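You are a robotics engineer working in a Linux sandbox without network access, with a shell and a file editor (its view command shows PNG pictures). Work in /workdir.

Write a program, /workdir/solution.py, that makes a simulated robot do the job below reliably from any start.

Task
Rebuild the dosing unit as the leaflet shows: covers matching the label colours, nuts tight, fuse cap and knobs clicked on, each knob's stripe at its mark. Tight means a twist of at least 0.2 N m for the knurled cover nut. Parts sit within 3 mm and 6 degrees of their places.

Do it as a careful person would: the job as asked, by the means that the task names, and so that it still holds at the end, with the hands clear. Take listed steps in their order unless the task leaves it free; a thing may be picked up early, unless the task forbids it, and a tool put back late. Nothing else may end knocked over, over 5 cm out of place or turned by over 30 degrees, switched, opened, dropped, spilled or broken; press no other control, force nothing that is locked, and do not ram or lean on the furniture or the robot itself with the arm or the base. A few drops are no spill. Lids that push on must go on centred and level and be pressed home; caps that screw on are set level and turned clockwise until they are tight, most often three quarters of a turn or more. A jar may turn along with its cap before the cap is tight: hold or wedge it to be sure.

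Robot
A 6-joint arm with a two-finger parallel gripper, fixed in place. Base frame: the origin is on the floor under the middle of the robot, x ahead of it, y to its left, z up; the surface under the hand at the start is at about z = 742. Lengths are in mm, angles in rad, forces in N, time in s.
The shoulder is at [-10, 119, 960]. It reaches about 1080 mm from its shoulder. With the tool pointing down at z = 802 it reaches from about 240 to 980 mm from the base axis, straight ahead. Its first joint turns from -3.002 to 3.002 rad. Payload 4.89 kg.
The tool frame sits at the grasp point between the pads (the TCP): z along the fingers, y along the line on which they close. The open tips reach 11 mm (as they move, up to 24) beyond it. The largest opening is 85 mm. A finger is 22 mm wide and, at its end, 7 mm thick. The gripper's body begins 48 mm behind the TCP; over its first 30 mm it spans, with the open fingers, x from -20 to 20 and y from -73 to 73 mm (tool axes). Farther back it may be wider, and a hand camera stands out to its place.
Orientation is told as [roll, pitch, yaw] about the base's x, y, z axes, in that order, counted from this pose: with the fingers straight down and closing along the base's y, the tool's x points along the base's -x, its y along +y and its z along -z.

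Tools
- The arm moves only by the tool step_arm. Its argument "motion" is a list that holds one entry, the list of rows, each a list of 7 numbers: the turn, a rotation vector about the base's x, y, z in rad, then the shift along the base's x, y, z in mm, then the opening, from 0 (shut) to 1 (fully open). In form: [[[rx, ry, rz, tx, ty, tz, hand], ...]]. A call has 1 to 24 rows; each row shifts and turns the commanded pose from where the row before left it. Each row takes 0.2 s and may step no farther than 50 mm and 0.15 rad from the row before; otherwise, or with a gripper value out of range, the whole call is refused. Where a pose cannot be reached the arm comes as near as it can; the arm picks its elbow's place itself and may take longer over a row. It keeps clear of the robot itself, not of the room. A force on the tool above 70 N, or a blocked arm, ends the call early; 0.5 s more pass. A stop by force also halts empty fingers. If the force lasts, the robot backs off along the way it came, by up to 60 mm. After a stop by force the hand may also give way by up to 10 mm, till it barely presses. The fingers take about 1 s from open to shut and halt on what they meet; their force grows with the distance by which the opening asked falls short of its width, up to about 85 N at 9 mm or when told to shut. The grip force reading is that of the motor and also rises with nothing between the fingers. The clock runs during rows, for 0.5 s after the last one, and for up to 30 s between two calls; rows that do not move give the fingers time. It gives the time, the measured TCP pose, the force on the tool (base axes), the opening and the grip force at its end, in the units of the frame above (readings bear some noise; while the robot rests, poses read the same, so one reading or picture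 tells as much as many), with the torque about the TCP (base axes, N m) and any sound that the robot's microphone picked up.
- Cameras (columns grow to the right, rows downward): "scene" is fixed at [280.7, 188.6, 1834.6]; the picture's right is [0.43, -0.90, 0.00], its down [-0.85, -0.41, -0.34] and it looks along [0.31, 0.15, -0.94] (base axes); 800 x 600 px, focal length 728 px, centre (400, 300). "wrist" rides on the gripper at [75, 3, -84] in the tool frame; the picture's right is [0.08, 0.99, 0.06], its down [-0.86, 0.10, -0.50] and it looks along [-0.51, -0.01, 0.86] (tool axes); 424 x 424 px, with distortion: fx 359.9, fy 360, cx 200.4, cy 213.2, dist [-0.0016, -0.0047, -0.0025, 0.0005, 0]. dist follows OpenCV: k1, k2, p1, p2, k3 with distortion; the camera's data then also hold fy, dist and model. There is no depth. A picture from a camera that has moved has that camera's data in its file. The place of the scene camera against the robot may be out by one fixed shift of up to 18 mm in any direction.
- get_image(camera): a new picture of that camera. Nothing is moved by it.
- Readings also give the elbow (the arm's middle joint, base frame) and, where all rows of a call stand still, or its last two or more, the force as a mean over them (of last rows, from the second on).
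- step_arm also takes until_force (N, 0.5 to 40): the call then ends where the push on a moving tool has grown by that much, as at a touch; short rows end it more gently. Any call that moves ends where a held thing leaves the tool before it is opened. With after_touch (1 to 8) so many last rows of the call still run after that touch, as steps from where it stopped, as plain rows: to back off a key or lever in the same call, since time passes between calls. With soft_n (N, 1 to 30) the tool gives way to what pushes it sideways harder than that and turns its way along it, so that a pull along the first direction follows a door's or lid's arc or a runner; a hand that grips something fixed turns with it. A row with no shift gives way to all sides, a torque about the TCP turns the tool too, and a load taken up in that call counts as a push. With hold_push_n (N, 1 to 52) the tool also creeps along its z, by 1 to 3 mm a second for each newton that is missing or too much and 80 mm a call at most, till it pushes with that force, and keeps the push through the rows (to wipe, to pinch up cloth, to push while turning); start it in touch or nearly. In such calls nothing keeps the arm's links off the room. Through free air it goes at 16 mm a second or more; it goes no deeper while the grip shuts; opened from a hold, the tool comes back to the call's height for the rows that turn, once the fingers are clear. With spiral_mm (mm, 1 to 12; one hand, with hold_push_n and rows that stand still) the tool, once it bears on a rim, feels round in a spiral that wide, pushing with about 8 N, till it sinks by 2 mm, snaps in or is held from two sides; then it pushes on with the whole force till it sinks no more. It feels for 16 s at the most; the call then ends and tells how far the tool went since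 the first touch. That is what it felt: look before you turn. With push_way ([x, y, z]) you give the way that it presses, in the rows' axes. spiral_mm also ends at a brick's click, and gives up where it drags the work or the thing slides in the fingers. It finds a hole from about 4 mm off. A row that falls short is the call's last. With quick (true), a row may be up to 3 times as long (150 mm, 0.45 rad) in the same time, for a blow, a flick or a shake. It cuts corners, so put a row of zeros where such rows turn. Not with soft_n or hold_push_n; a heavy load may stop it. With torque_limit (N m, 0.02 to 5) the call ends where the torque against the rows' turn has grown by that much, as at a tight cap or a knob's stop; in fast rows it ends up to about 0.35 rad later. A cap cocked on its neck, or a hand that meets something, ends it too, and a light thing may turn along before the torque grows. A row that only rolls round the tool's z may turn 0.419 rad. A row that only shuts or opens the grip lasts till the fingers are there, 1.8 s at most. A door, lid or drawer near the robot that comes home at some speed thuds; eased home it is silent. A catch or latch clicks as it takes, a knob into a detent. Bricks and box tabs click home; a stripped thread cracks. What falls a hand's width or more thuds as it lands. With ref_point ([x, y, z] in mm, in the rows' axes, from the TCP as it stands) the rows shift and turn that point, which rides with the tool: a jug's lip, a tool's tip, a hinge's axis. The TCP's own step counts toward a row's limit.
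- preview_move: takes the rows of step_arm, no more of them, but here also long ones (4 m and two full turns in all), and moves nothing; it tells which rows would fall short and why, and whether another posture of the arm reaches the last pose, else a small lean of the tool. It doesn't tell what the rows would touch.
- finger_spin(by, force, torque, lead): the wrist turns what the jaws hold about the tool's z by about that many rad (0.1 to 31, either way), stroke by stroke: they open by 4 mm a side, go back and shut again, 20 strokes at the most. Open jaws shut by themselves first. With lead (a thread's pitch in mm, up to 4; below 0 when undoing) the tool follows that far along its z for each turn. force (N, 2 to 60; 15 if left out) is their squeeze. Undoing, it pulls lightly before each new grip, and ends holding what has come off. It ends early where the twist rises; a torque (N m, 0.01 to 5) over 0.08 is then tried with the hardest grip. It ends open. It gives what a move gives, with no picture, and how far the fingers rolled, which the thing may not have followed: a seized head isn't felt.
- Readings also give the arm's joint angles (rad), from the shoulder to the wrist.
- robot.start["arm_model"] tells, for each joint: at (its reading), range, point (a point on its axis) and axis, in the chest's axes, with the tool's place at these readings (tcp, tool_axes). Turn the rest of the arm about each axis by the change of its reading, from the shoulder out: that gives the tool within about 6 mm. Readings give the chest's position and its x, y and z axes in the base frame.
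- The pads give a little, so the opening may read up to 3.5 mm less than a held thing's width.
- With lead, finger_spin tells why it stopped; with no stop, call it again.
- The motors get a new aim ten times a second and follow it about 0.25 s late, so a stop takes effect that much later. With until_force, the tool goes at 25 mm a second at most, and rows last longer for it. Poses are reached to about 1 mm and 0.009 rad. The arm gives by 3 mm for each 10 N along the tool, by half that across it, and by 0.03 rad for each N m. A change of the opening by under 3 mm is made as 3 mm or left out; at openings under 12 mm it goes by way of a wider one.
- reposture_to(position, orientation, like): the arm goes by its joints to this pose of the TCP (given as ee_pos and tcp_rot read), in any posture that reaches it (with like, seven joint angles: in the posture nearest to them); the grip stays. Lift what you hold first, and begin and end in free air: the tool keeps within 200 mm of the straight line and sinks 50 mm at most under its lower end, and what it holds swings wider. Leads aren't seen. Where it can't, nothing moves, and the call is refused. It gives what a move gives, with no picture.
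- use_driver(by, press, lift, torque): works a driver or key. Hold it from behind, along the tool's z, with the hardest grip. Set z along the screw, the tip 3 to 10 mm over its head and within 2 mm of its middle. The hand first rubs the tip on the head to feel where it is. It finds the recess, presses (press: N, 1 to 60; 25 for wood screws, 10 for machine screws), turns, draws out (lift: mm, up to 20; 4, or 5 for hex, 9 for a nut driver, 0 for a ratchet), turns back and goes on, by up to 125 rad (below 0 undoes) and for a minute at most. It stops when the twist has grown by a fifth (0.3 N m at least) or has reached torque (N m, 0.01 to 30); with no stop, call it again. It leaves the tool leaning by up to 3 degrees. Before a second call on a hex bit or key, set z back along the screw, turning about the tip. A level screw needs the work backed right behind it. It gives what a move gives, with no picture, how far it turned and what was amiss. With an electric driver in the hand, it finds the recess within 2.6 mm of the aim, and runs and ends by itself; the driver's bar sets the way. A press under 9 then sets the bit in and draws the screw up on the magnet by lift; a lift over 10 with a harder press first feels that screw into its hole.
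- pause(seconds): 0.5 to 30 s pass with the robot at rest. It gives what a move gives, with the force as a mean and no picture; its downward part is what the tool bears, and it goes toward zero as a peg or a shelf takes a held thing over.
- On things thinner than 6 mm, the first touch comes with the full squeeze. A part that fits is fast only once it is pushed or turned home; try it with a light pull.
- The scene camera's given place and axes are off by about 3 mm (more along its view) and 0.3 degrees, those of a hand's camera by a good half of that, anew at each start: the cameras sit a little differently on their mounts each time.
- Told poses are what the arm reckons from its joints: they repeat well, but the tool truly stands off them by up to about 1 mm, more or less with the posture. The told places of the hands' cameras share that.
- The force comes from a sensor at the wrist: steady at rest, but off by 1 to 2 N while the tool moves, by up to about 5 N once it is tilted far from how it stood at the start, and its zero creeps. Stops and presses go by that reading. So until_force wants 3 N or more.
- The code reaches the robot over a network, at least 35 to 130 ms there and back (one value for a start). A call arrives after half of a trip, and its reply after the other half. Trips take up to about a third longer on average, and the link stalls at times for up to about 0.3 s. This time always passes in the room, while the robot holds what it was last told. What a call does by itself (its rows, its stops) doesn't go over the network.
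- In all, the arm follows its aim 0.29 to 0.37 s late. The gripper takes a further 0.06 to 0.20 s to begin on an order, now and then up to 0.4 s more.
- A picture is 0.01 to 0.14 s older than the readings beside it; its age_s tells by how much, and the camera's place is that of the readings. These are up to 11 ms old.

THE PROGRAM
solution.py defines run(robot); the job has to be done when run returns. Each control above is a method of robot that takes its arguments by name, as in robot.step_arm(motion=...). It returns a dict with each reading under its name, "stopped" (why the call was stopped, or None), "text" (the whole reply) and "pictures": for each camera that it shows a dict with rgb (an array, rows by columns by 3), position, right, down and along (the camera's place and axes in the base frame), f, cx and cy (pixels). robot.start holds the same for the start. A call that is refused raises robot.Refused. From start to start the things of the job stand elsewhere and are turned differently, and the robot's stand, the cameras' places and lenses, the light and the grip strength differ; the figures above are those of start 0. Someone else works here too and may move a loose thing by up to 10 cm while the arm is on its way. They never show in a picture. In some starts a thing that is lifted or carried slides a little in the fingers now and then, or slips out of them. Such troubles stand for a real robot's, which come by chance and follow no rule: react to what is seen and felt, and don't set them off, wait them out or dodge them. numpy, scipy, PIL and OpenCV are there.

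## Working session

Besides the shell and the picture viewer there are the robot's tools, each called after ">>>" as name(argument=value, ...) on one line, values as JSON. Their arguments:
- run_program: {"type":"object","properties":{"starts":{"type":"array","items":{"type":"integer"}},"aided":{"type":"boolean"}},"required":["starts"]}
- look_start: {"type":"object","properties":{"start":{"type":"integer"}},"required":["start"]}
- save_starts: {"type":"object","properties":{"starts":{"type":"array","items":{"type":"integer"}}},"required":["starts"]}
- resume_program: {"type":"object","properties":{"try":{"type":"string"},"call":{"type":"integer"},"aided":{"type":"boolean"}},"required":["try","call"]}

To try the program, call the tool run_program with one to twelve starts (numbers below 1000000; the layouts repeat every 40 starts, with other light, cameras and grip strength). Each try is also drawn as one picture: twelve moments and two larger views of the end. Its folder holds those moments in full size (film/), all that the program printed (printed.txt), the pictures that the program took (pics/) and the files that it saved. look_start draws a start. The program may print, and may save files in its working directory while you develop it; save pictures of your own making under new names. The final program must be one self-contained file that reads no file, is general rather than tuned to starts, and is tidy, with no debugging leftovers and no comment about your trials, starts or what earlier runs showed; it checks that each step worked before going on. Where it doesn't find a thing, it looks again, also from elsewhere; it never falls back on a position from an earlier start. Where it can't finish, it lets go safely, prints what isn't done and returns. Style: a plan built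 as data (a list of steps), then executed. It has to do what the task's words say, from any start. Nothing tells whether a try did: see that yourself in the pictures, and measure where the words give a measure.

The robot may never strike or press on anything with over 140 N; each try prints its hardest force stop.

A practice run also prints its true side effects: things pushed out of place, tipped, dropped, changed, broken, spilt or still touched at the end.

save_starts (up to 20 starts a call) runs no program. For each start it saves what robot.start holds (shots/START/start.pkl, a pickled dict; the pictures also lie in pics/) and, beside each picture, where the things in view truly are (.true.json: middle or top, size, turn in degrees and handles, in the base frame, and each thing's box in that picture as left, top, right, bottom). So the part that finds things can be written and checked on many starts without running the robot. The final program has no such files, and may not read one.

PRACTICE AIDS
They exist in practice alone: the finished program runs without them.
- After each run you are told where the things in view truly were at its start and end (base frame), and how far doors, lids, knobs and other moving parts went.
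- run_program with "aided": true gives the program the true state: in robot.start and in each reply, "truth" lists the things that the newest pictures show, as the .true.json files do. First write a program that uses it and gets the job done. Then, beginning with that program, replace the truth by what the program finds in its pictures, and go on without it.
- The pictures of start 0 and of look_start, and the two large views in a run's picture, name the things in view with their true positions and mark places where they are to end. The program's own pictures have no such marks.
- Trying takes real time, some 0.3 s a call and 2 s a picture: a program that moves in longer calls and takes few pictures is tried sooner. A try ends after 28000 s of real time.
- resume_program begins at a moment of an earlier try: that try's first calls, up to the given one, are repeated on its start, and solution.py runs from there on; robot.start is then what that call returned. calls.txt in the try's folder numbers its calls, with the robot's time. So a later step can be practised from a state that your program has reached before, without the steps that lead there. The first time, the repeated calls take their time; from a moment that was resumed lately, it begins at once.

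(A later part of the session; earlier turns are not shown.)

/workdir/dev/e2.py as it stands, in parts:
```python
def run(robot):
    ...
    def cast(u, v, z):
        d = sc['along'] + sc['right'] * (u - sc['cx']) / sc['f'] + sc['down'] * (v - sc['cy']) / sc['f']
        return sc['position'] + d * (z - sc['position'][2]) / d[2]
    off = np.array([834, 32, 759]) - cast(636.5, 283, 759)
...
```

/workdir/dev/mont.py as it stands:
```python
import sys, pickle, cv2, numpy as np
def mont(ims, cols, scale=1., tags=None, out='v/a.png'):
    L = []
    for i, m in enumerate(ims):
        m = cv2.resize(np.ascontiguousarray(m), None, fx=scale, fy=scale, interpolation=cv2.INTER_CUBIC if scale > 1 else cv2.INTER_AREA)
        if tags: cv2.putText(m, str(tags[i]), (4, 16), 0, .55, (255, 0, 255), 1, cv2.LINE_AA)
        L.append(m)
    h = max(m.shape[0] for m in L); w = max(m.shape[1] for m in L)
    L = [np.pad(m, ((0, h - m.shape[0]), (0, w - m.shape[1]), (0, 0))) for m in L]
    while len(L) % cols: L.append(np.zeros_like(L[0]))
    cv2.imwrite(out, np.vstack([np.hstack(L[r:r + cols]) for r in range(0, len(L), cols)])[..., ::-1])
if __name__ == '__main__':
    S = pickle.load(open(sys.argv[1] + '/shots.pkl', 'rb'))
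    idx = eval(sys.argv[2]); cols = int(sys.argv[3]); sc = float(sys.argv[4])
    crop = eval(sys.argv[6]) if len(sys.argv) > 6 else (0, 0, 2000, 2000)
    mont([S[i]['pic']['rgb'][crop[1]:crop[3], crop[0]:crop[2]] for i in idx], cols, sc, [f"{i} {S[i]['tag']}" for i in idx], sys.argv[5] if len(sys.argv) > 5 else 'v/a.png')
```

View /workdir/v/a.png

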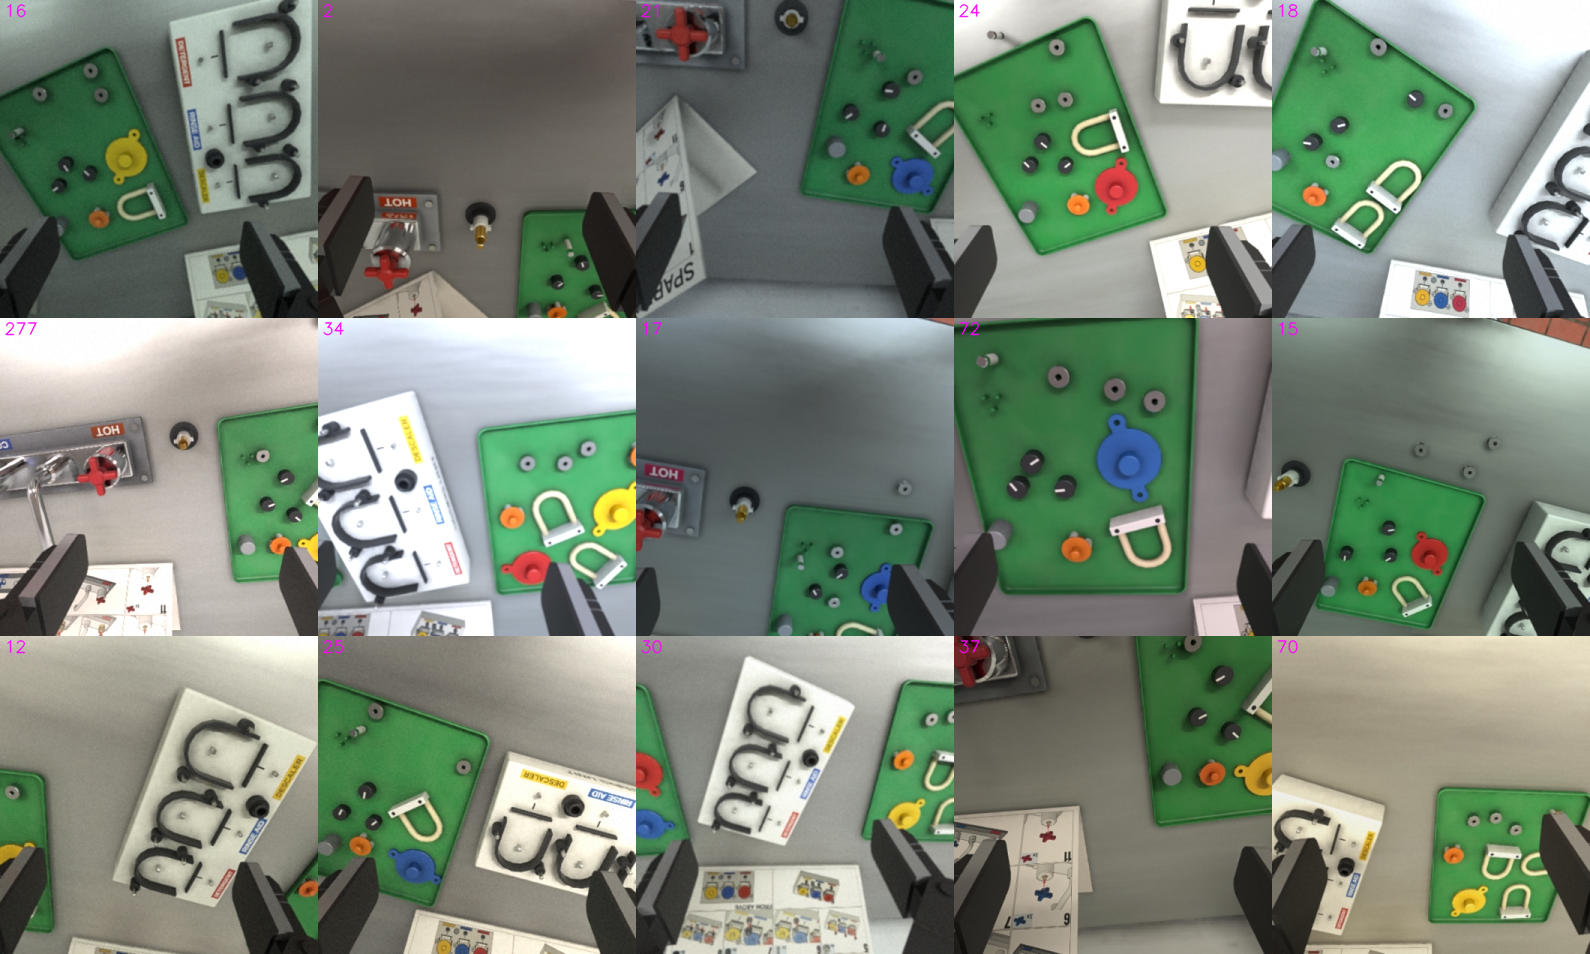

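```bash
mkdir -p /workdir/src && cd /workdir && cat > src/00_head.py <<'EOF'
"""Rebuild the dosing unit: tubes, hubs, covers, nuts, fuse, fuse cap and knobs.

Things are found by fitting the outlines of simple solid models to the hand camera's
pictures. Lengths are in mm, angles in rad; model lengths are nominal and are multiplied
by the scale that is measured on the unit.
"""
from dataclasses import dataclass, field, replace

import cv2
import numpy as np
from scipy import ndimage
from scipy.spatial.transform import Rotation

# ------------------------------------------------------------------------------ geometry

UP = np.array([0.0, 0.0, 1.0])
FINGERS_DOWN = np.diag([-1.0, 1.0, -1.0])


def turn(vector):
    return cv2.Rodrigues(np.asarray(vector, float))[0]


def turn_vector(matrix):
    return Rotation.from_matrix(matrix).as_rotvec()


def yawed(angle):
    return turn(UP * angle)


def wrap(angle, period=2 * np.pi):
    return (angle + period / 2) % period - period / 2


def heading(angle):
    return np.array([np.cos(angle), np.sin(angle), 0.0])


def bearing(vector):
    return np.arctan2(vector[1], vector[0])


def norm(vectors):
    return np.linalg.norm(vectors, axis=-1)


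def unit_vector(vectors):
    return vectors / np.maximum(norm(vectors), 1e-9)[..., None]


def at_height(point, z):
    return np.array([point[0], point[1], z], float)


class Pose:
    """A rigid transform; `a @ b` chains two of them and `a(points)` applies one."""

    def __init__(self, p=(0, 0, 0), R=np.eye(3)):
        self.p, self.R = np.array(p, float), np.array(R, float)

    def __call__(self, points):
        return np.asarray(points, float) @ self.R.T + self.p

    def __matmul__(self, other):
        return Pose(self(other.p), self.R @ other.R)

    def inverse(self):
        return Pose(-self.p @ self.R, self.R.T)

    def shifted(self, offset):
        return Pose(self.p + offset, self.R)

    def raised_to(self, z):
        return Pose(at_height(self.p, z), self.R)

    def nudged(self, step):
        """Shift by step[:3] and turn by step[3:6], both in the outer frame's axes."""
        return Pose(self.p + step[:3], turn(step[3:6]) @ self.R)

    @property
    def yaw(self):
        return bearing(self.R[:, 0])

    @property
    def tilt(self):
        return np.arccos(np.clip(self.R[2, 2], -1, 1))
EOF
cat > src/10_shapes.py <<'EOF'
# -------------------------------------------------------------------------------- models

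# Nominal colours. They only tell which way the colour steps across an edge; zero stands
# for a surface that may look lighter or darker than what is beside it.
PAINTS = {
    "unknown": (0, 0, 0), "steel": (0, 0, 0), "chrome": (0, 0, 0), "face": (0, 0, 0),
    "tray": (45, 120, 65), "deck": (205, 205, 205), "white": (200, 200, 200),
    "dark": (50, 50, 55), "hole": (5, 5, 5), "grey": (115, 120, 125),
    "cream": (215, 195, 160), "orange": (230, 110, 35), "red": (200, 50, 45),
    "blue": (45, 95, 190), "yellow": (225, 190, 35), "label": (150, 110, 80),
}
PAINT_NAMES = list(PAINTS)
PAINT_COLOURS = np.array(list(PAINTS.values()), float)


def disc(radius, z, x=0.0, y=0.0, corners=32):
    a = np.arange(corners) * 2 * np.pi / corners
    return np.c_[x + radius * np.cos(a), y + radius * np.sin(a), np.full(corners, z)]


def cylinder(radius, z0, z1, x=0.0, y=0.0, corners=32):
    return np.vstack([disc(radius, z0, x, y, corners), disc(radius, z1, x, y, corners)])


def prism(corners, z0, z1):
    return np.array([[x, y, z] for x, y in corners for z in (z0, z1)], float)


def box(x0, x1, y0, y1, z0, z1):
    return prism([(x0, y0), (x1, y0), (x1, y1), (x0, y1)], z0, z1)


class Shape:
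    """A thing as a list of convex solids, each (corner points, paint)."""

    def __init__(self, solids):
        self.solids = solids
        self.points = np.vstack([points for points, _ in solids])
        self.starts = np.cumsum([0] + [len(points) for points, _ in solids])
        self.paints = np.array([PAINT_NAMES.index(paint) for _, paint in solids])
        self.middles = np.array([points.mean(0) for points, _ in solids])
        self.bases = np.array([points[:, 2].min() for points, _ in solids]).round(1)
        self.thick = np.array([np.ptp(points[:, 2]) > 0 for points, _ in solids])
EOF
cat > src/20_view.py <<'EOF'
# ------------------------------------------------------------------------------ pictures

def tip_reach(width):
    """How far the finger tips reach beyond the TCP at this opening."""
    return np.sqrt(57.5 ** 2 - (width / 2 - 5.5) ** 2) - 33.0


def finger_solids(width):
    """The gripper as convex solids in the tool frame."""
    tip, half = tip_reach(width), width / 2
    solids = [box(-38, 38, -45, 45, -110, -58)]
    for side in (-1, 1):
        pad = box(-11, 11, half, half + 7.5, tip - 38, tip)
        back = box(-7, 7, half + 7, half + 15, tip - 38, tip - 11)
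        knuckle = box(-14, 14, half + 1, half + 26, tip - 56, tip - 35)
        links = np.vstack([box(-19, 19, half + 2, half + 32, tip - 56, tip - 42),
                           box(-19, 19, 8, 65, -80, -70)])
        solids += [points * [1, side, 1] for points in (pad, back, knuckle, links)]
    return solids


def camera_pose(picture):
    axes = np.column_stack([picture["right"], picture["down"], picture["along"]])
    return Pose(picture["position"], Rotation.from_matrix(axes).as_matrix())


def sample(image, pixels, mode=cv2.INTER_LINEAR):
    """The image's values at an (a, b, 2) array of pixel places; zero outside it."""
    return cv2.remap(image, pixels.astype(np.float32), None, mode)


def fill_hull(image, pixels, value):
    hull = cv2.convexHull(np.round(np.clip(pixels, -4e3, 4e3) * 16).astype(np.int32))
    cv2.fillConvexPoly(image, hull, value, cv2.LINE_8, 4)


class View:
    """An undistorted picture, its camera's pose and a mask of the pixels that show the room."""

    def __init__(self, picture, camera, tool=None, width=None):
        self.camera, self.tool = camera, tool
        self.focal = np.array([picture["f"], picture.get("fy", picture["f"])])
        self.centre = np.array([picture["cx"], picture["cy"]])
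        self.rgb = np.asarray(picture["rgb"], np.float32)
        self.free = np.ones(self.rgb.shape[:2], np.uint8)
        if "dist" in picture:
            K = np.array([[self.focal[0], 0, self.centre[0]], [0, self.focal[1], self.centre[1]],
                          [0, 0, 1]])
            grid = cv2.initUndistortRectifyMap(K, np.asarray(picture["dist"], float), None, K,
                                               self.free.shape[::-1], cv2.CV_32FC2)[0]
            self.rgb = sample(self.rgb, grid, cv2.INTER_CUBIC)
            self.free = sample(self.free, grid, cv2.INTER_NEAREST)
        if tool is not None:
            for points in finger_solids(width):
                fill_hull(self.free, self.project(tool(points)), 0)
        self.free = cv2.erode(self.free, np.ones((7, 7), np.uint8), borderValue=0)
        self.rgb = cv2.GaussianBlur(self.rgb, (0, 0), 0.6)

    def project(self, points, camera=None):
        camera = camera or self.camera
        local = (points - camera.p) @ camera.R
        return local[..., :2] / np.maximum(local[..., 2:], 5.0) * self.focal + self.centre

    def cast(self, pixels, z):
        """Where the rays through these pixels meet the level plane at height z."""
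        flat = (np.asarray(pixels, float) - self.centre) / self.focal
        rays = flat @ self.camera.R[:, :2].T + self.camera.R[:, 2]
        return self.camera.p + rays * (z - self.camera.p[2]) / rays[..., 2:]

    def shows(self, points):
        pixels = self.project(np.atleast_2d(points))[None]
        return sample(self.free, pixels, cv2.INTER_NEAREST)[0] > 0

    def colours(self, points):
        return sample(self.rgb, self.project(np.atleast_2d(points))[None])[0]


# ------------------------------------------------------------------------- outline fitting

@dataclass
class Outline:
    """Sample points on the visible edges of a shape in one view."""
    ends: np.ndarray        # the two model corners between which each sample lies
    share: np.ndarray       # how far along from the first to the second
    normals: np.ndarray     # outward, in the picture
    lengths: np.ndarray     # px of edge that each sample stands for
    inner: np.ndarray       # paint on either side
    outer: np.ndarray

    def points(self, shape):
        a, b = shape.points[self.ends[:, 0]], shape.points[self.ends[:, 1]]
        return a + (b - a) * self.share[:, None]


def trace(view, shape, pose, scale, ground):
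    """Draw the shape back to front and return its visible edges between different paints."""
    pixels = view.project(pose(shape.points * scale))
    nearness = -norm(pose(shape.middles * scale)[:, :2] - view.camera.p[:2])
    order = np.lexsort((nearness, shape.thick, shape.bases))
    layers = np.zeros(np.multiply(view.free.shape, 3), np.uint8)
    ends, ranks = [], []
    for rank, index in enumerate(order, 1):
        first, last = shape.starts[index:index + 2]
        fill_hull(layers, pixels[first:last] * 3, rank)
        hull = first + cv2.convexHull(np.float32(pixels[first:last]), returnPoints=False)[:, 0]
        ends.append(np.c_[hull, np.roll(hull, -1)])
        ranks.append(np.full(len(hull), rank))
    ends, ranks = np.vstack(ends), np.concatenate(ranks)
    spans = pixels[ends[:, 1]] - pixels[ends[:, 0]]
    counts = np.clip(np.ceil(norm(spans) / 4), 1, 80).astype(int)
    edge = np.repeat(np.arange(len(ends)), counts)
    share = (np.arange(len(edge)) - (np.cumsum(counts) - counts)[edge] + 0.5) / counts[edge]
    places = pixels[ends[edge, 0]] + spans[edge] * share[:, None]
    normals = unit_vector(spans[edge][:, ::-1] * [1, -1])
    sides = places[:, None] + normals[:, None] * np.array([-0.8, 1.2])[:, None]
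    seen = sample(layers, sides * 3, cv2.INTER_NEAREST)
    paint = np.r_[PAINT_NAMES.index(ground), shape.paints[order]]
    own, outer = paint[ranks[edge]], paint[seen[:, 1]]
    keep = ((paint[seen[:, 0]] == own) & (outer != own) & (seen[:, 1] < ranks[edge])
            & sample(view.free, sides, cv2.INTER_NEAREST).all(1))
    return Outline(ends[edge][keep], share[keep], normals[keep],
                   (norm(spans) / counts)[edge][keep], own[keep], outer[keep])


def find_edges(view, outline, places, span):
    """Search along each normal; return the offset (px) and the strength of the best edge."""
    steps = np.arange(-span - 1.0, span + 1.01, 0.5)
    line = places[:, None] + outline.normals[:, None] * steps[:, None]
    along = outline.normals[:, None, ::-1] * [1, -1]
    profile = sum(sample(view.rgb, line + along * k) for k in (-1.2, 0, 1.2)) / 3
    fall = profile[:, :-2] - profile[:, 2:]
    inner, outer = PAINT_COLOURS[outline.inner], PAINT_COLOURS[outline.outer]
    known = inner.any(1) & outer.any(1) & (norm(inner - outer) > 60)
    response = np.where(known[:, None], np.einsum("nkc,nc->nk", fall, unit_vector(inner - outer)),
                        norm(fall))
    before, here, after = response[:, :-2], response[:, 1:-1], response[:, 2:]
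    peak = (here >= before) & (here > after) & (here > 0)
    peak &= sample(view.free, line[:, 2:-2], cv2.INTER_NEAREST) > 0
    best = np.argmax(peak * here * np.exp(-0.5 * (steps[2:-2] / span) ** 2), axis=1)
    a, b, c, found = (x[np.arange(len(best)), best] for x in (before, here, after, peak))
    between = 0.25 * (a - c) / np.minimum(a - 2 * b + c, -1e-6)
    return steps[2:-2][best] + between * found, b * found
EOF
cat > dev/lib.py <<'EOF'
import glob, pickle, sys, json
for f in sorted(glob.glob('/workdir/src/*.py')): exec(compile(open(f).read(), f, 'exec'))
sys.path.insert(0, '/workdir/dev')
from mont import mont
np.set_printoptions(precision=2, suppress=True, linewidth=170)
def shot_view(s, fix=Pose()):
    if 'dist' not in s['pic']: return View(s['pic'], camera_pose(s['pic']))
    tool = Pose(s['ee'], Rotation.from_euler('xyz', s['rot']).as_matrix() @ FINGERS_DOWN)
    return View(s['pic'], camera_pose(s['pic']) @ fix, tool, s['width'])
def overlay(view, items, z=2, crop=None):
    im = cv2.resize(np.clip(view.rgb, 0, 255).astype(np.uint8), None, fx=z, fy=z, interpolation=cv2.INTER_CUBIC)
    fr = cv2.resize(view.free, None, fx=z, fy=z, interpolation=cv2.INTER_NEAREST)
    im[cv2.morphologyEx(fr, cv2.MORPH_GRADIENT, np.ones((2, 2), np.uint8)) > 0] = (0, 255, 255)
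    for shape, pose, scale, ground in items:
        o = trace(view, shape, pose, scale, ground)
        for p in (view.project(pose(o.points(shape) * scale)) + .5) * z - .5:
            cv2.circle(im, tuple(np.round(p * 16).astype(int)), 12, (255, 0, 255), -1, cv2.LINE_AA, 4)
    if crop:
        c = (view.project(items[0][1](items[0][0].points.mean(0))) * z).astype(int); r = int(crop * z)
        im = np.pad(im, ((r, r), (r, r), (0, 0))); c = np.clip(c, 0, view.free.shape[0] * z)
        im = im[int(c[1]):int(c[1]) + 2 * r, int(c[0]):int(c[0]) + 2 * r]
    return im
def fit_dims(views, make, dims, poses, scale, free_pose, cam=False, ground='unknown', spans=(6, 4, 3, 2, 2, 1.5, 1.5), fixed=()):
    """poses: list of (pose, [view idx])"""
    from scipy.optimize import least_squares
    keys = [k for k in dims if k not in fixed]; x = np.r_[[dims[k] for k in keys], np.zeros(6 + 6 * len(poses))]; x0 = x.copy(); n = len(keys)
    sig = np.r_[np.full(n, 3.), np.array([3, 3, 3, .005, .005, .005]) * (1 if cam else 1e-4), np.concatenate([np.maximum(f, 1e-6) for f in free_pose])]
    def unpack(x): return make(**{**dims, **dict(zip(keys, x[:n]))}), Pose().nudged(x[n:n + 6]), [p.nudged(x[n + 6 + 6 * i:n + 12 + 6 * i]) for i, (p, _) in enumerate(poses)]
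    base = [v.camera for v in views]
    for span in spans:
        sh, fix, ps = unpack(x); D = []
        for i, (_, idx) in enumerate(poses):
            for j in idx:
                v = views[j]; v.camera = base[j] @ fix
                o = trace(v, sh, ps[i], scale, ground); pl = v.project(ps[i](o.points(sh) * scale))
                off, st = find_edges(v, o, pl, span)
                D.append((i, j, o, pl + o.normals * off[:, None], np.sqrt(np.clip(st / 15, 0, 1) * o.lengths / 4)))
        def res(y):
            x = x0 + y * sig; sh, fix, ps = unpack(x)
            return np.concatenate([w * ((views[j].project(ps[i](o.points(sh) * scale), base[j] @ fix) - t) * o.normals).sum(1) for i, j, o, t, w in D] + [y * .5])
        r = least_squares(res, (x - x0) / sig, loss='cauchy', f_scale=span / 4, diff_step=None, max_nfev=8); x = x0 + r.x * sig
    sh, fix, ps = unpack(x)
    for v, b in zip(views, base): v.camera = b @ fix
    print('rms', np.sqrt(np.mean(r.fun ** 2)), {k: round(float(v), 2) for k, v in zip(keys, x)}, 'fix', x[n:n + 6] * [1, 1, 1, 1e3, 1e3, 1e3], [(p.p, np.degrees(p.yaw).round(2)) for p in ps])
    return sh, fix, ps
EOF
cat > dev/fit_unit.py <<'EOF'
from lib import *
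def make(x0, pitch, cy, ro, ri, leg, wh, sx, sy, br, bh, rw, r0, r1, rh, mw, m0, m1, lw, l0, l1, fx, fy, fr, fh, nr, nh, hr, st, ky, kh, kr):
    S = []
    for k in (-1, 0, 1):
        cx = x0 + k * pitch
        a = np.linspace(0, np.pi, 9)
        O = [(cx + ro, leg)] + [(cx + ro * np.cos(t), cy + ro * np.sin(t)) for t in a] + [(cx - ro, leg)]
        I = [(cx + ri, leg)] + [(cx + ri * np.cos(t), cy + ri * np.sin(t)) for t in a] + [(cx - ri, leg)]
        S += [(prism(O[i:i + 2] + I[i:i + 2], 0, wh), 'dark') for i in range(10)]
        for s in (-1, 1):
            S += [(cylinder(br, 0, bh, cx + s * sx, cy - s * sy), 'dark'), (cylinder(3, bh, st, cx + s * sx, cy - s * sy, 16), 'steel')]
        S += [(box(cx - rw, cx + rw, r0, r1, 0, rh), 'dark'), (box(cx - mw, cx + mw, m0, m1, 0, 0), 'dark'), (box(cx - lw, cx + lw, l0, l1, 0, 0), 'label'), (cylinder(kr, 0, kh, cx, ky, 16), 'steel')]
    S += [(cylinder(fr, 0, fh, fx, fy), 'dark'), (cylinder(nr, fh, nh, fx, fy), 'dark'), (disc(hr, nh, fx, fy), 'hole')]
    return Shape(S)
dims = dict(x0=-3, pitch=97, cy=33, ro=36, ri=32, leg=-10, wh=16, sx=40.3, sy=23.2, br=8, bh=16, rw=30, r0=-27, r1=-23, rh=8, mw=1, m0=-42, m1=-32, lw=32.5, l0=-86, l1=-73, fx=45.5, fy=-56, fr=14, fh=12, nr=9.5, nh=22, hr=5.5, st=31, ky=-56, kh=9, kr=3)
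S = pickle.load(open('runs/005_start0/shots.pkl', 'rb'))[:13]
V = [shot_view(s) for s in S]
sh, fix, ps = fit_dims(V, make, dims, [(Pose([568.5, 345.5, 800.2], yawed(np.radians(67.5))), range(13))], .971, [[3, 3, 3, 0, 0, .05]], cam=True, ground='deck', fixed=('x0', 'cy'))
pickle.dump((fix.p, fix.R), open('dev/fix0.pkl', 'wb'))
V = [shot_view(s, fix) for s in S]
mont([overlay(V[i], [(sh, ps[0], .971, 'deck')], 1.9) for i in (4, 10)], 2)
EOF
time python3 dev/fit_unit.py
```

```text
rms 0.4151128258879607 {'pitch': 95.98, 'ro': 35.98, 'ri': 31.16, 'leg': -9.2, 'wh': 15.03, 'sx': 39.77, 'sy': 23.01, 'br': 7.93, 'bh': 15.55, 'rw': 29.65, 'r0': -26.32, 'r1': -22.87, 'rh': 8.65, 'mw': 1.11, 'm0': -40.8, 'm1': -30.95, 'lw': 31.86, 'l0': -83.78, 'l1': -70.89, 'fx': 45.14, 'fy': -54.82, 'fr': 13.77, 'fh': 13.75, 'nr': 9.95, 'nh': 22.64, 'hr': 5.47, 'st': 30.92, 'ky': -54.92, 'kh': 8.42, 'kr': 2.92} fix [0.04 1.1  2.58 0.34 2.43 2.1 ] [(array([570.64, 345.33, 800.4 ]), np.float64(67.45))]
real	0m8.534s
user	0m12.893s
sys	0m0.315s
```

View /workdir/v/a.png

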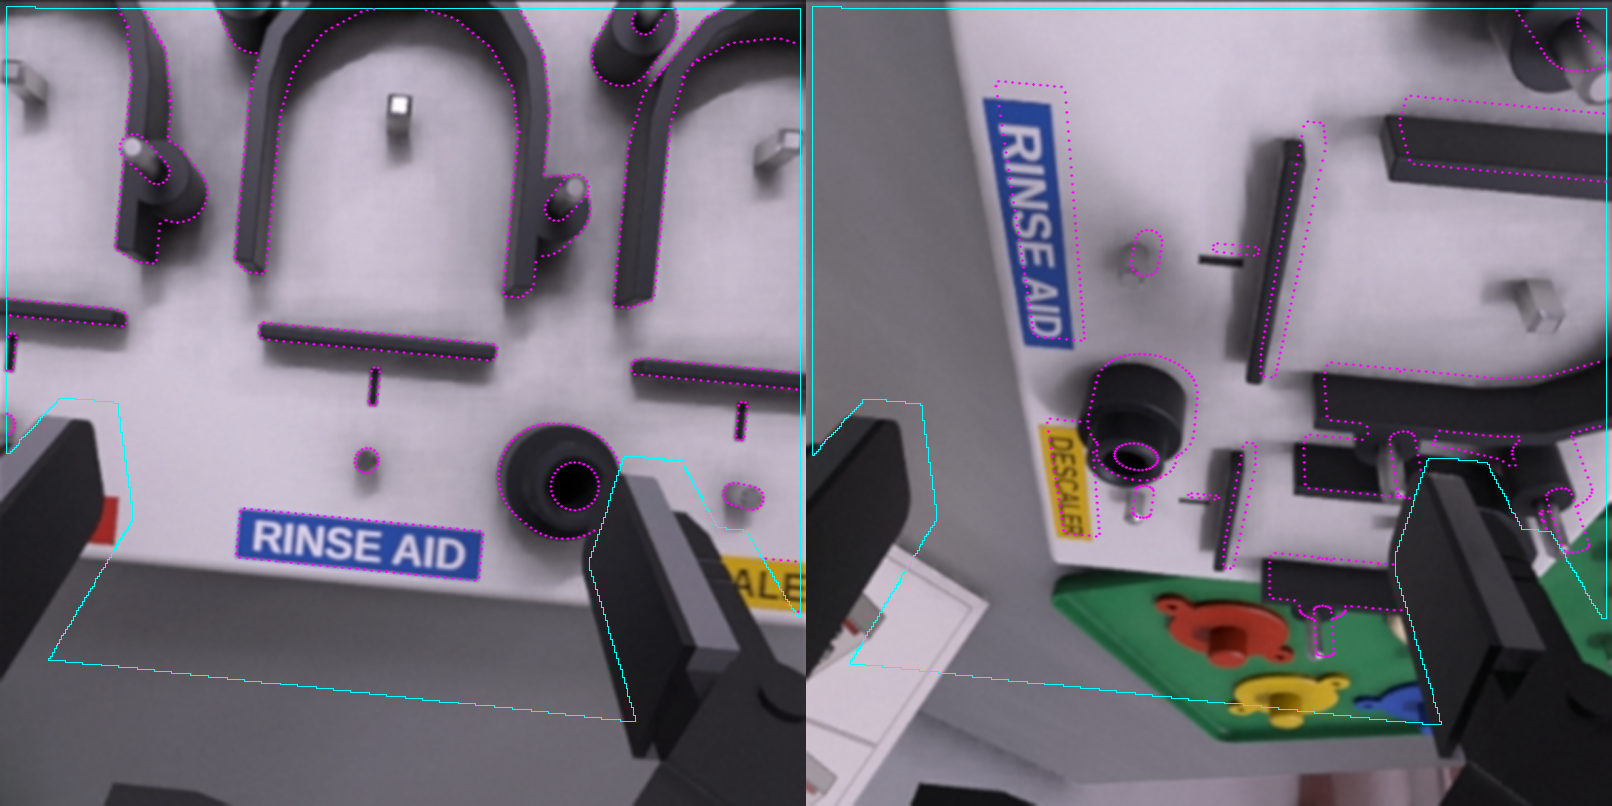

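```bash
cd /workdir && python3 - <<'EOF'
import re
s=open('dev/fit_unit.py').read()
s=s.replace("S = pickle.load","dims.update({'pitch': 96, 'ro': 36, 'ri': 31.16, 'leg': -9.2, 'wh': 15.03, 'sx': 39.8, 'sy': 23.01, 'br': 7.93, 'bh': 15.55, 'rw': 29.65, 'r0': -26.32, 'r1': -22.87, 'rh': 8.65, 'mw': 1.11, 'm0': -40.8, 'm1': -30.95, 'lw': 31.86, 'l0': -83.78, 'l1': -70.89, 'fx': 45.14, 'fy': -54.82, 'fr': 13.77, 'fh': 13.75, 'nr': 9.95, 'nh': 22.64, 'hr': 5.47, 'st': 30.92, 'ky': -54.92, 'kh': 8.42, 'kr': 2.92})\nS = pickle.load")
s=s.replace("fixed=('x0', 'cy'))","fixed=('x0', 'cy'), spans=(14,12,10,8,6,4,3,2,2,1.5,1.5))")
s+='''
for i,v in enumerate(V):
    fit_dims([v], lambda: sh, {}, [(ps[0],[0])], .971, [[3,3,0,0,0,.05]], ground='deck', spans=(3,2,1.5))
'''
open('dev/fit_unit.py','w').write(s)
EOF
python3 dev/fit_unit.py | sed 's/fix \[ *-\?0\. .*0\.\]//'
```

```text
rms 0.38549982722863796 {'pitch': 95.98, 'ro': 35.88, 'ri': 31.27, 'leg': -9.13, 'wh': 15.63, 'sx': 39.8, 'sy': 23.01, 'br': 7.88, 'bh': 15.82, 'rw': 29.6, 'r0': -26.53, 'r1': -23.01, 'rh': 8.45, 'mw': 1.13, 'm0': -40.95, 'm1': -31.05, 'lw': 31.93, 'l0': -83.91, 'l1': -71.07, 'fx': 44.99, 'fy': -54.99, 'fr': 13.84, 'fh': 13.61, 'nr': 8.86, 'nh': 24.01, 'hr': 7.1, 'st': 30.98, 'ky': -52.51, 'kh': 8.53, 'kr': 0.3} fix [2.95 1.19 2.35 0.07 2.64 2.21] [(array([571.58, 348.16, 800.34]), np.float64(67.45))]
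rms 0.3097688571451259 {}  [(array([571.7 , 348.23, 800.34]), np.float64(67.46))]
rms 0.2701523541755999 {}  [(array([571.55, 348.13, 800.34]), np.float64(67.46))]
rms 0.26713520397819274 {}  [(array([571.4 , 348.18, 800.34]), np.float64(67.48))]
rms 0.27958325530499234 {}  [(array([571.61, 347.98, 800.34]), np.float64(67.45))]
rms 0.2867269429870524 {}  [(array([571.59, 348.04, 800.34]), np.float64(67.45))]
rms 0.30035213669419814 {}  [(array([571.54, 348.06, 800.34]), np.float64(67.43))]
rms 0.2948200560916101 {}  [(array([571.34, 348.15, 800.34]), np.float64(67.43))]
rms 0.35974399927218625 {}  [(array([571.53, 348.55, 800.34]), np.float64(67.47))]
rms 0.3446577177949793 {}  [(array([571.69, 348.35, 800.34]), np.float64(67.49))]
rms 0.30199820248706 {}  [(array([571.63, 348.29, 800.34]), np.float64(67.49))]
rms 0.3802719033173477 {}  [(array([571.55, 348.34, 800.34]), np.float64(67.49))]
rms 0.27897464156068325 {}  [(array([571.6 , 348.14, 800.34]), np.float64(67.47))]
rms 0.2982005804255877 {}  [(array([571.76, 347.99, 800.34]), np.float64(67.46))]
```

View /workdir/v/a.png

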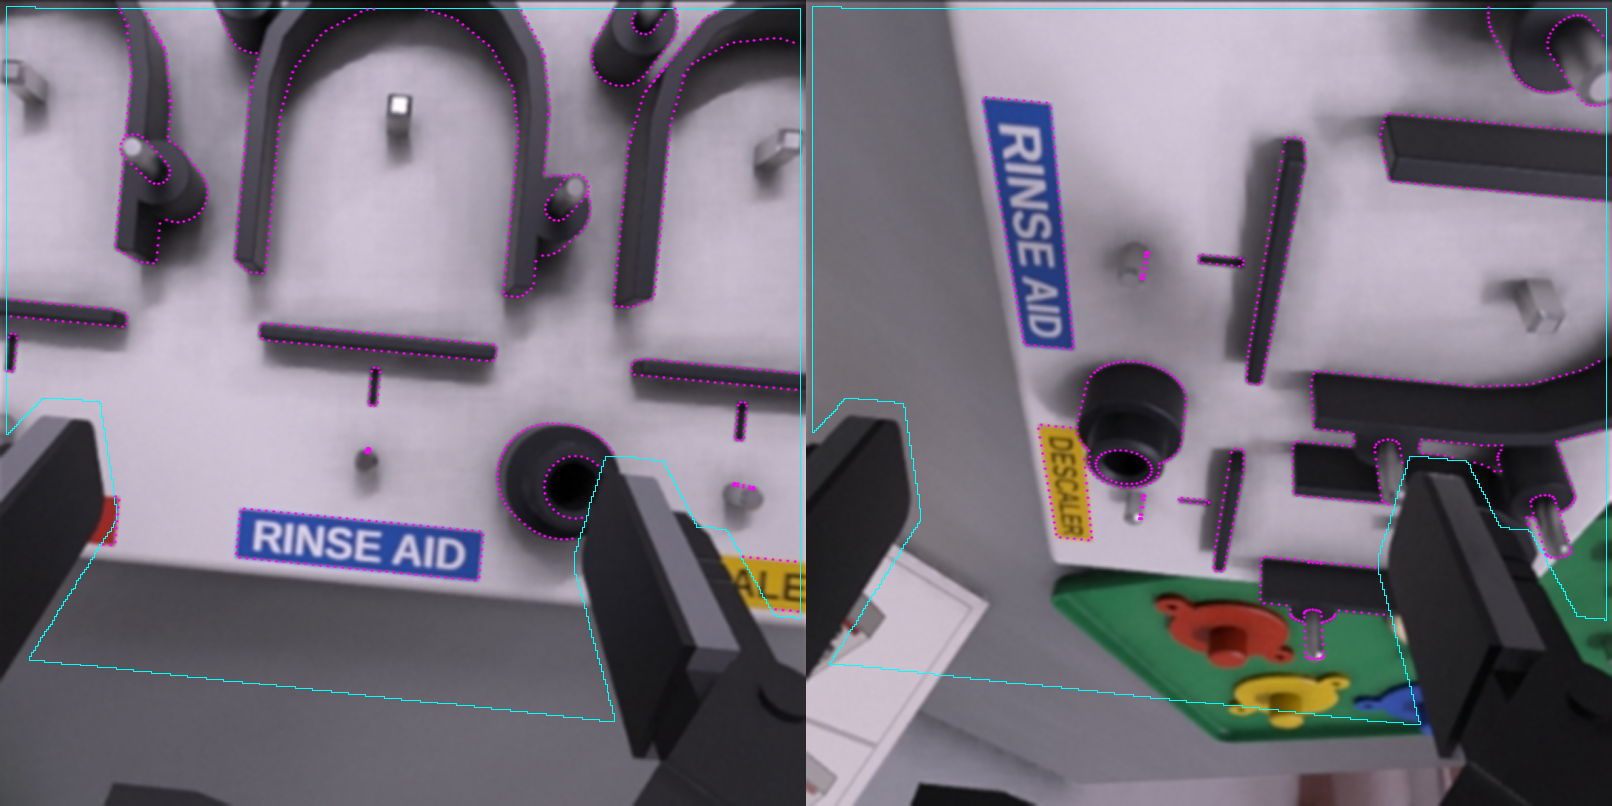

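```bash
cd /workdir && cat > dev/fit_parts.py <<'EOF'
from lib import *
fix = Pose(*pickle.load(open('dev/fix0.pkl', 'rb')))
S5 = pickle.load(open('runs/005_start0/shots.pkl', 'rb')); S6 = pickle.load(open('runs/006_start0/shots.pkl', 'rb'))
def tube(R, r, zc, bw, b0, b1, bh, dx, dr):
    path = [(R, b1, 0)] + [(R * np.cos(a), R * np.sin(a), a) for a in np.linspace(0, np.pi, 7)] + [(-R, b1, np.pi)]
    t = np.arange(12) * np.pi / 6
    rings = [np.array([x, y, zc]) + r * (np.outer(np.cos(t), heading(a)) + np.outer(np.sin(t), UP)) for x, y, a in path]
    return Shape([(np.vstack(rings[i:i + 2]), 'cream') for i in range(8)] + [(box(-bw, bw, b0, b1, 0, bh), 'white'), (box(-bw, bw, b0, b1, 11, bh), 'white')] + [(disc(dr, bh, s * dx, (b0 + b1) / 2, 12), 'dark') for s in (-1, 1)])
def hub(R, z0, z1, sr, sh, rr, rc, rz):
    return Shape([(cylinder(rr, rz, z0, *(heading(k * np.pi / 2)[:2] * rc), 16), 'white') for k in range(4)] + [(cylinder(R, z0, z1), 'orange'), (cylinder(sr, z1, sh), 'orange'), (disc(sr - .5, sh), 'face')])
def cover(R, h, ec, er, nw, hr, kr, kh):
    return Shape([(cylinder(R, 0, h), 'red'), (box(-ec, ec, -nw, nw, 0, h), 'red'), (cylinder(kr, h, kh), 'red'), (disc(kr - .5, kh), 'face')] + [x for s in (-1, 1) for x in ((cylinder(er, 0, h, s * ec), 'red'), (disc(hr, h, s * ec, 0, 16), 'face'))])
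def nut(R, h, tr, hr): return Shape([(cylinder(R, 0, h), 'chrome'), (disc(tr, h), 'steel'), (disc(hr, h + .1), 'hole')])
def knob(R, h, w, y0, y1): return Shape([(cylinder(R, 0, h), 'dark'), (box(-w, w, y0, y1, h + .3, h + .3), 'white')])
def cap(R, h, tr): return Shape([(cylinder(R, 0, h - .7), 'grey'), (disc(tr, h), 'face')])
def fuse(R, h, e): return Shape([(cylinder(R, 0, e), 'chrome'), (cylinder(R - .2, e, h - e), 'white'), (cylinder(R, h - e, h), 'chrome'), (disc(R - .5, h), 'steel')])
def P(x, y, z, a): return Pose([x, y, z], yawed(np.radians(a)))
jobs = [(tube, dict(R=25.5, r=4.75, zc=5, bw=33, b0=-55, b1=-43, bh=24, dx=25.5, dr=3), [S5[i] for i in (13, 14, 15)], P(781, 129, 746, 43) @ Pose([0, 11.5, 0])),
 (hub, dict(R=19.5, z0=13, z1=15.5, sr=6, sh=27, rr=5, rc=14.5, rz=.5), S6[0:3], P(569, 561, 746, -30)),
 (cover, dict(R=35.5, h=5, ec=46, er=8.5, nw=6.5, hr=3.5, kr=12, kh=22), S6[7:10], P(692, 624, 746, 119)),
 (nut, dict(R=10.5, h=14, tr=10.3, hr=3.3), S6[13:16], P(482, 576, 746, 0)),
 (knob, dict(R=12, h=17, w=1.5, y0=1, y1=11), S6[20:23], P(738, 12, 746, -103)),
 (cap, dict(R=14, h=29, tr=13), S6[27:30], P(810, -57, 746, 0)),
 (fuse, dict(R=5.15, h=38, e=9.5), S6[34:37], P(548, -94, 742, 0))]
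out = []
for make, dims, shots, pose in jobs:
    V = [shot_view(s, fix) for s in shots]; print(make.__name__, pose.p, end=' ')
    g = 'unknown' if make is fuse else 'tray'
    sh, _, ps = fit_dims(V, make, dims, [(pose, range(3))], .971, [[3, 3, .3, 0, 0, .05]], ground=g, spans=(4, 3, 3, 2, 2, 1.5, 1.5))
    big = make in (tube, cover)
    out += [overlay(V[i], [(sh, ps[0], .971, g)], 1.2 if big else 2.6, 130 if big else 60) for i in (1, 2)]
mont(out, 5)
EOF
python3 dev/fit_parts.py | sed 's/fix \[ *-\?0\. .*0\.\]//'
```

```text
tube [773.16 137.41 746.  ] rms 0.47772068294696757 {'R': 25.21, 'r': 5.02, 'zc': 4.76, 'bw': 32.63, 'b0': -54.89, 'b1': -43.57, 'bh': 23.19, 'dx': 25.04, 'dr': 3.11}  [(array([773.12, 137.64, 746.25]), np.float64(42.99))]
hub [569. 561. 746.] rms 0.3373810842149784 {'R': 18.96, 'z0': 13.06, 'z1': 15.04, 'sr': 5.03, 'sh': 27.19, 'rr': 5.39, 'rc': 14.06, 'rz': 1.56}  [(array([568.72, 560.92, 746.01]), np.float64(-30.71))]
cover [692. 624. 746.] rms 0.471281557958777 {'R': 36.73, 'h': 4.42, 'ec': 46.05, 'er': 9.58, 'nw': 8.13, 'hr': 3.31, 'kr': 12.44, 'kh': 19.96}  [(array([691.84, 624.63, 746.25]), np.float64(118.85))]
nut [482. 576. 746.] rms 0.49615245858708024 {'R': 11.18, 'h': 12.42, 'tr': 10.9, 'hr': 3.16}  [(array([482.01, 576.29, 746.72]), np.float64(-0.33))]
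knob [738.  12. 746.] rms 0.3075905595123028 {'R': 11.93, 'h': 15.79, 'w': 1.38, 'y0': -0.02, 'y1': 11.34}  [(array([738.32,  12.41, 746.67]), np.float64(-102.48))]
cap [810. -57. 746.] rms 0.49601248952408433 {'R': 13.38, 'h': 29.31, 'tr': 13.1}  [(array([809.21, -54.92, 746.16]), np.float64(-0.63))]
fuse [548. -94. 742.] rms 0.5889725812586668 {'R': 5.14, 'h': 35.93, 'e': 7.44}  [(array([548.14, -93.94, 742.98]), np.float64(0.2))]
```

View /workdir/v/a.png

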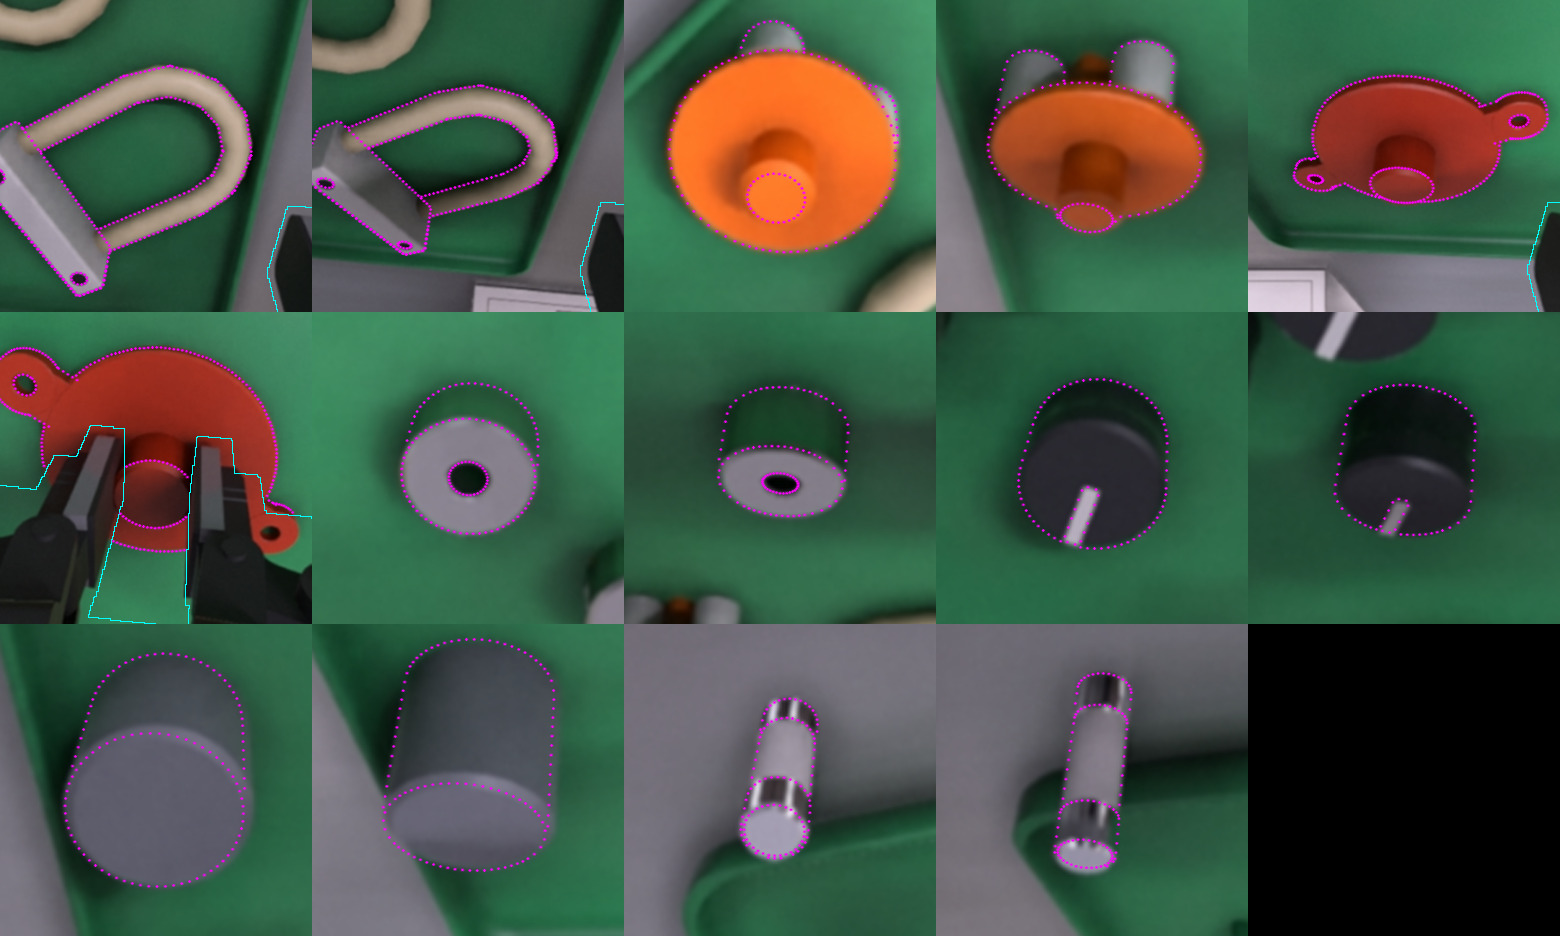

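```bash
cd /workdir && cat > dev/t.py <<'EOF'
from lib import *
S6 = pickle.load(open('runs/006_start0/shots.pkl', 'rb'))
out=[]
for i in (19,18):
    s=S6[i]; v=shot_view(s)
    tool = Pose(s['ee'], Rotation.from_euler('xyz', s['rot']).as_matrix() @ FINGERS_DOWN)
    v.camera=v.camera.shifted([10.5,-1.5,-5])
    im=s['pic']['rgb'].copy()
    for pts in finger_solids(s['width']):
        h=cv2.convexHull(np.float32(v.project(tool(pts)))); cv2.polylines(im,[h.astype(np.int32)],True,(255,0,255),1)
    out.append(im)
mont(out,2)
EOF
python3 dev/t.py
```

```text
(no output)
```

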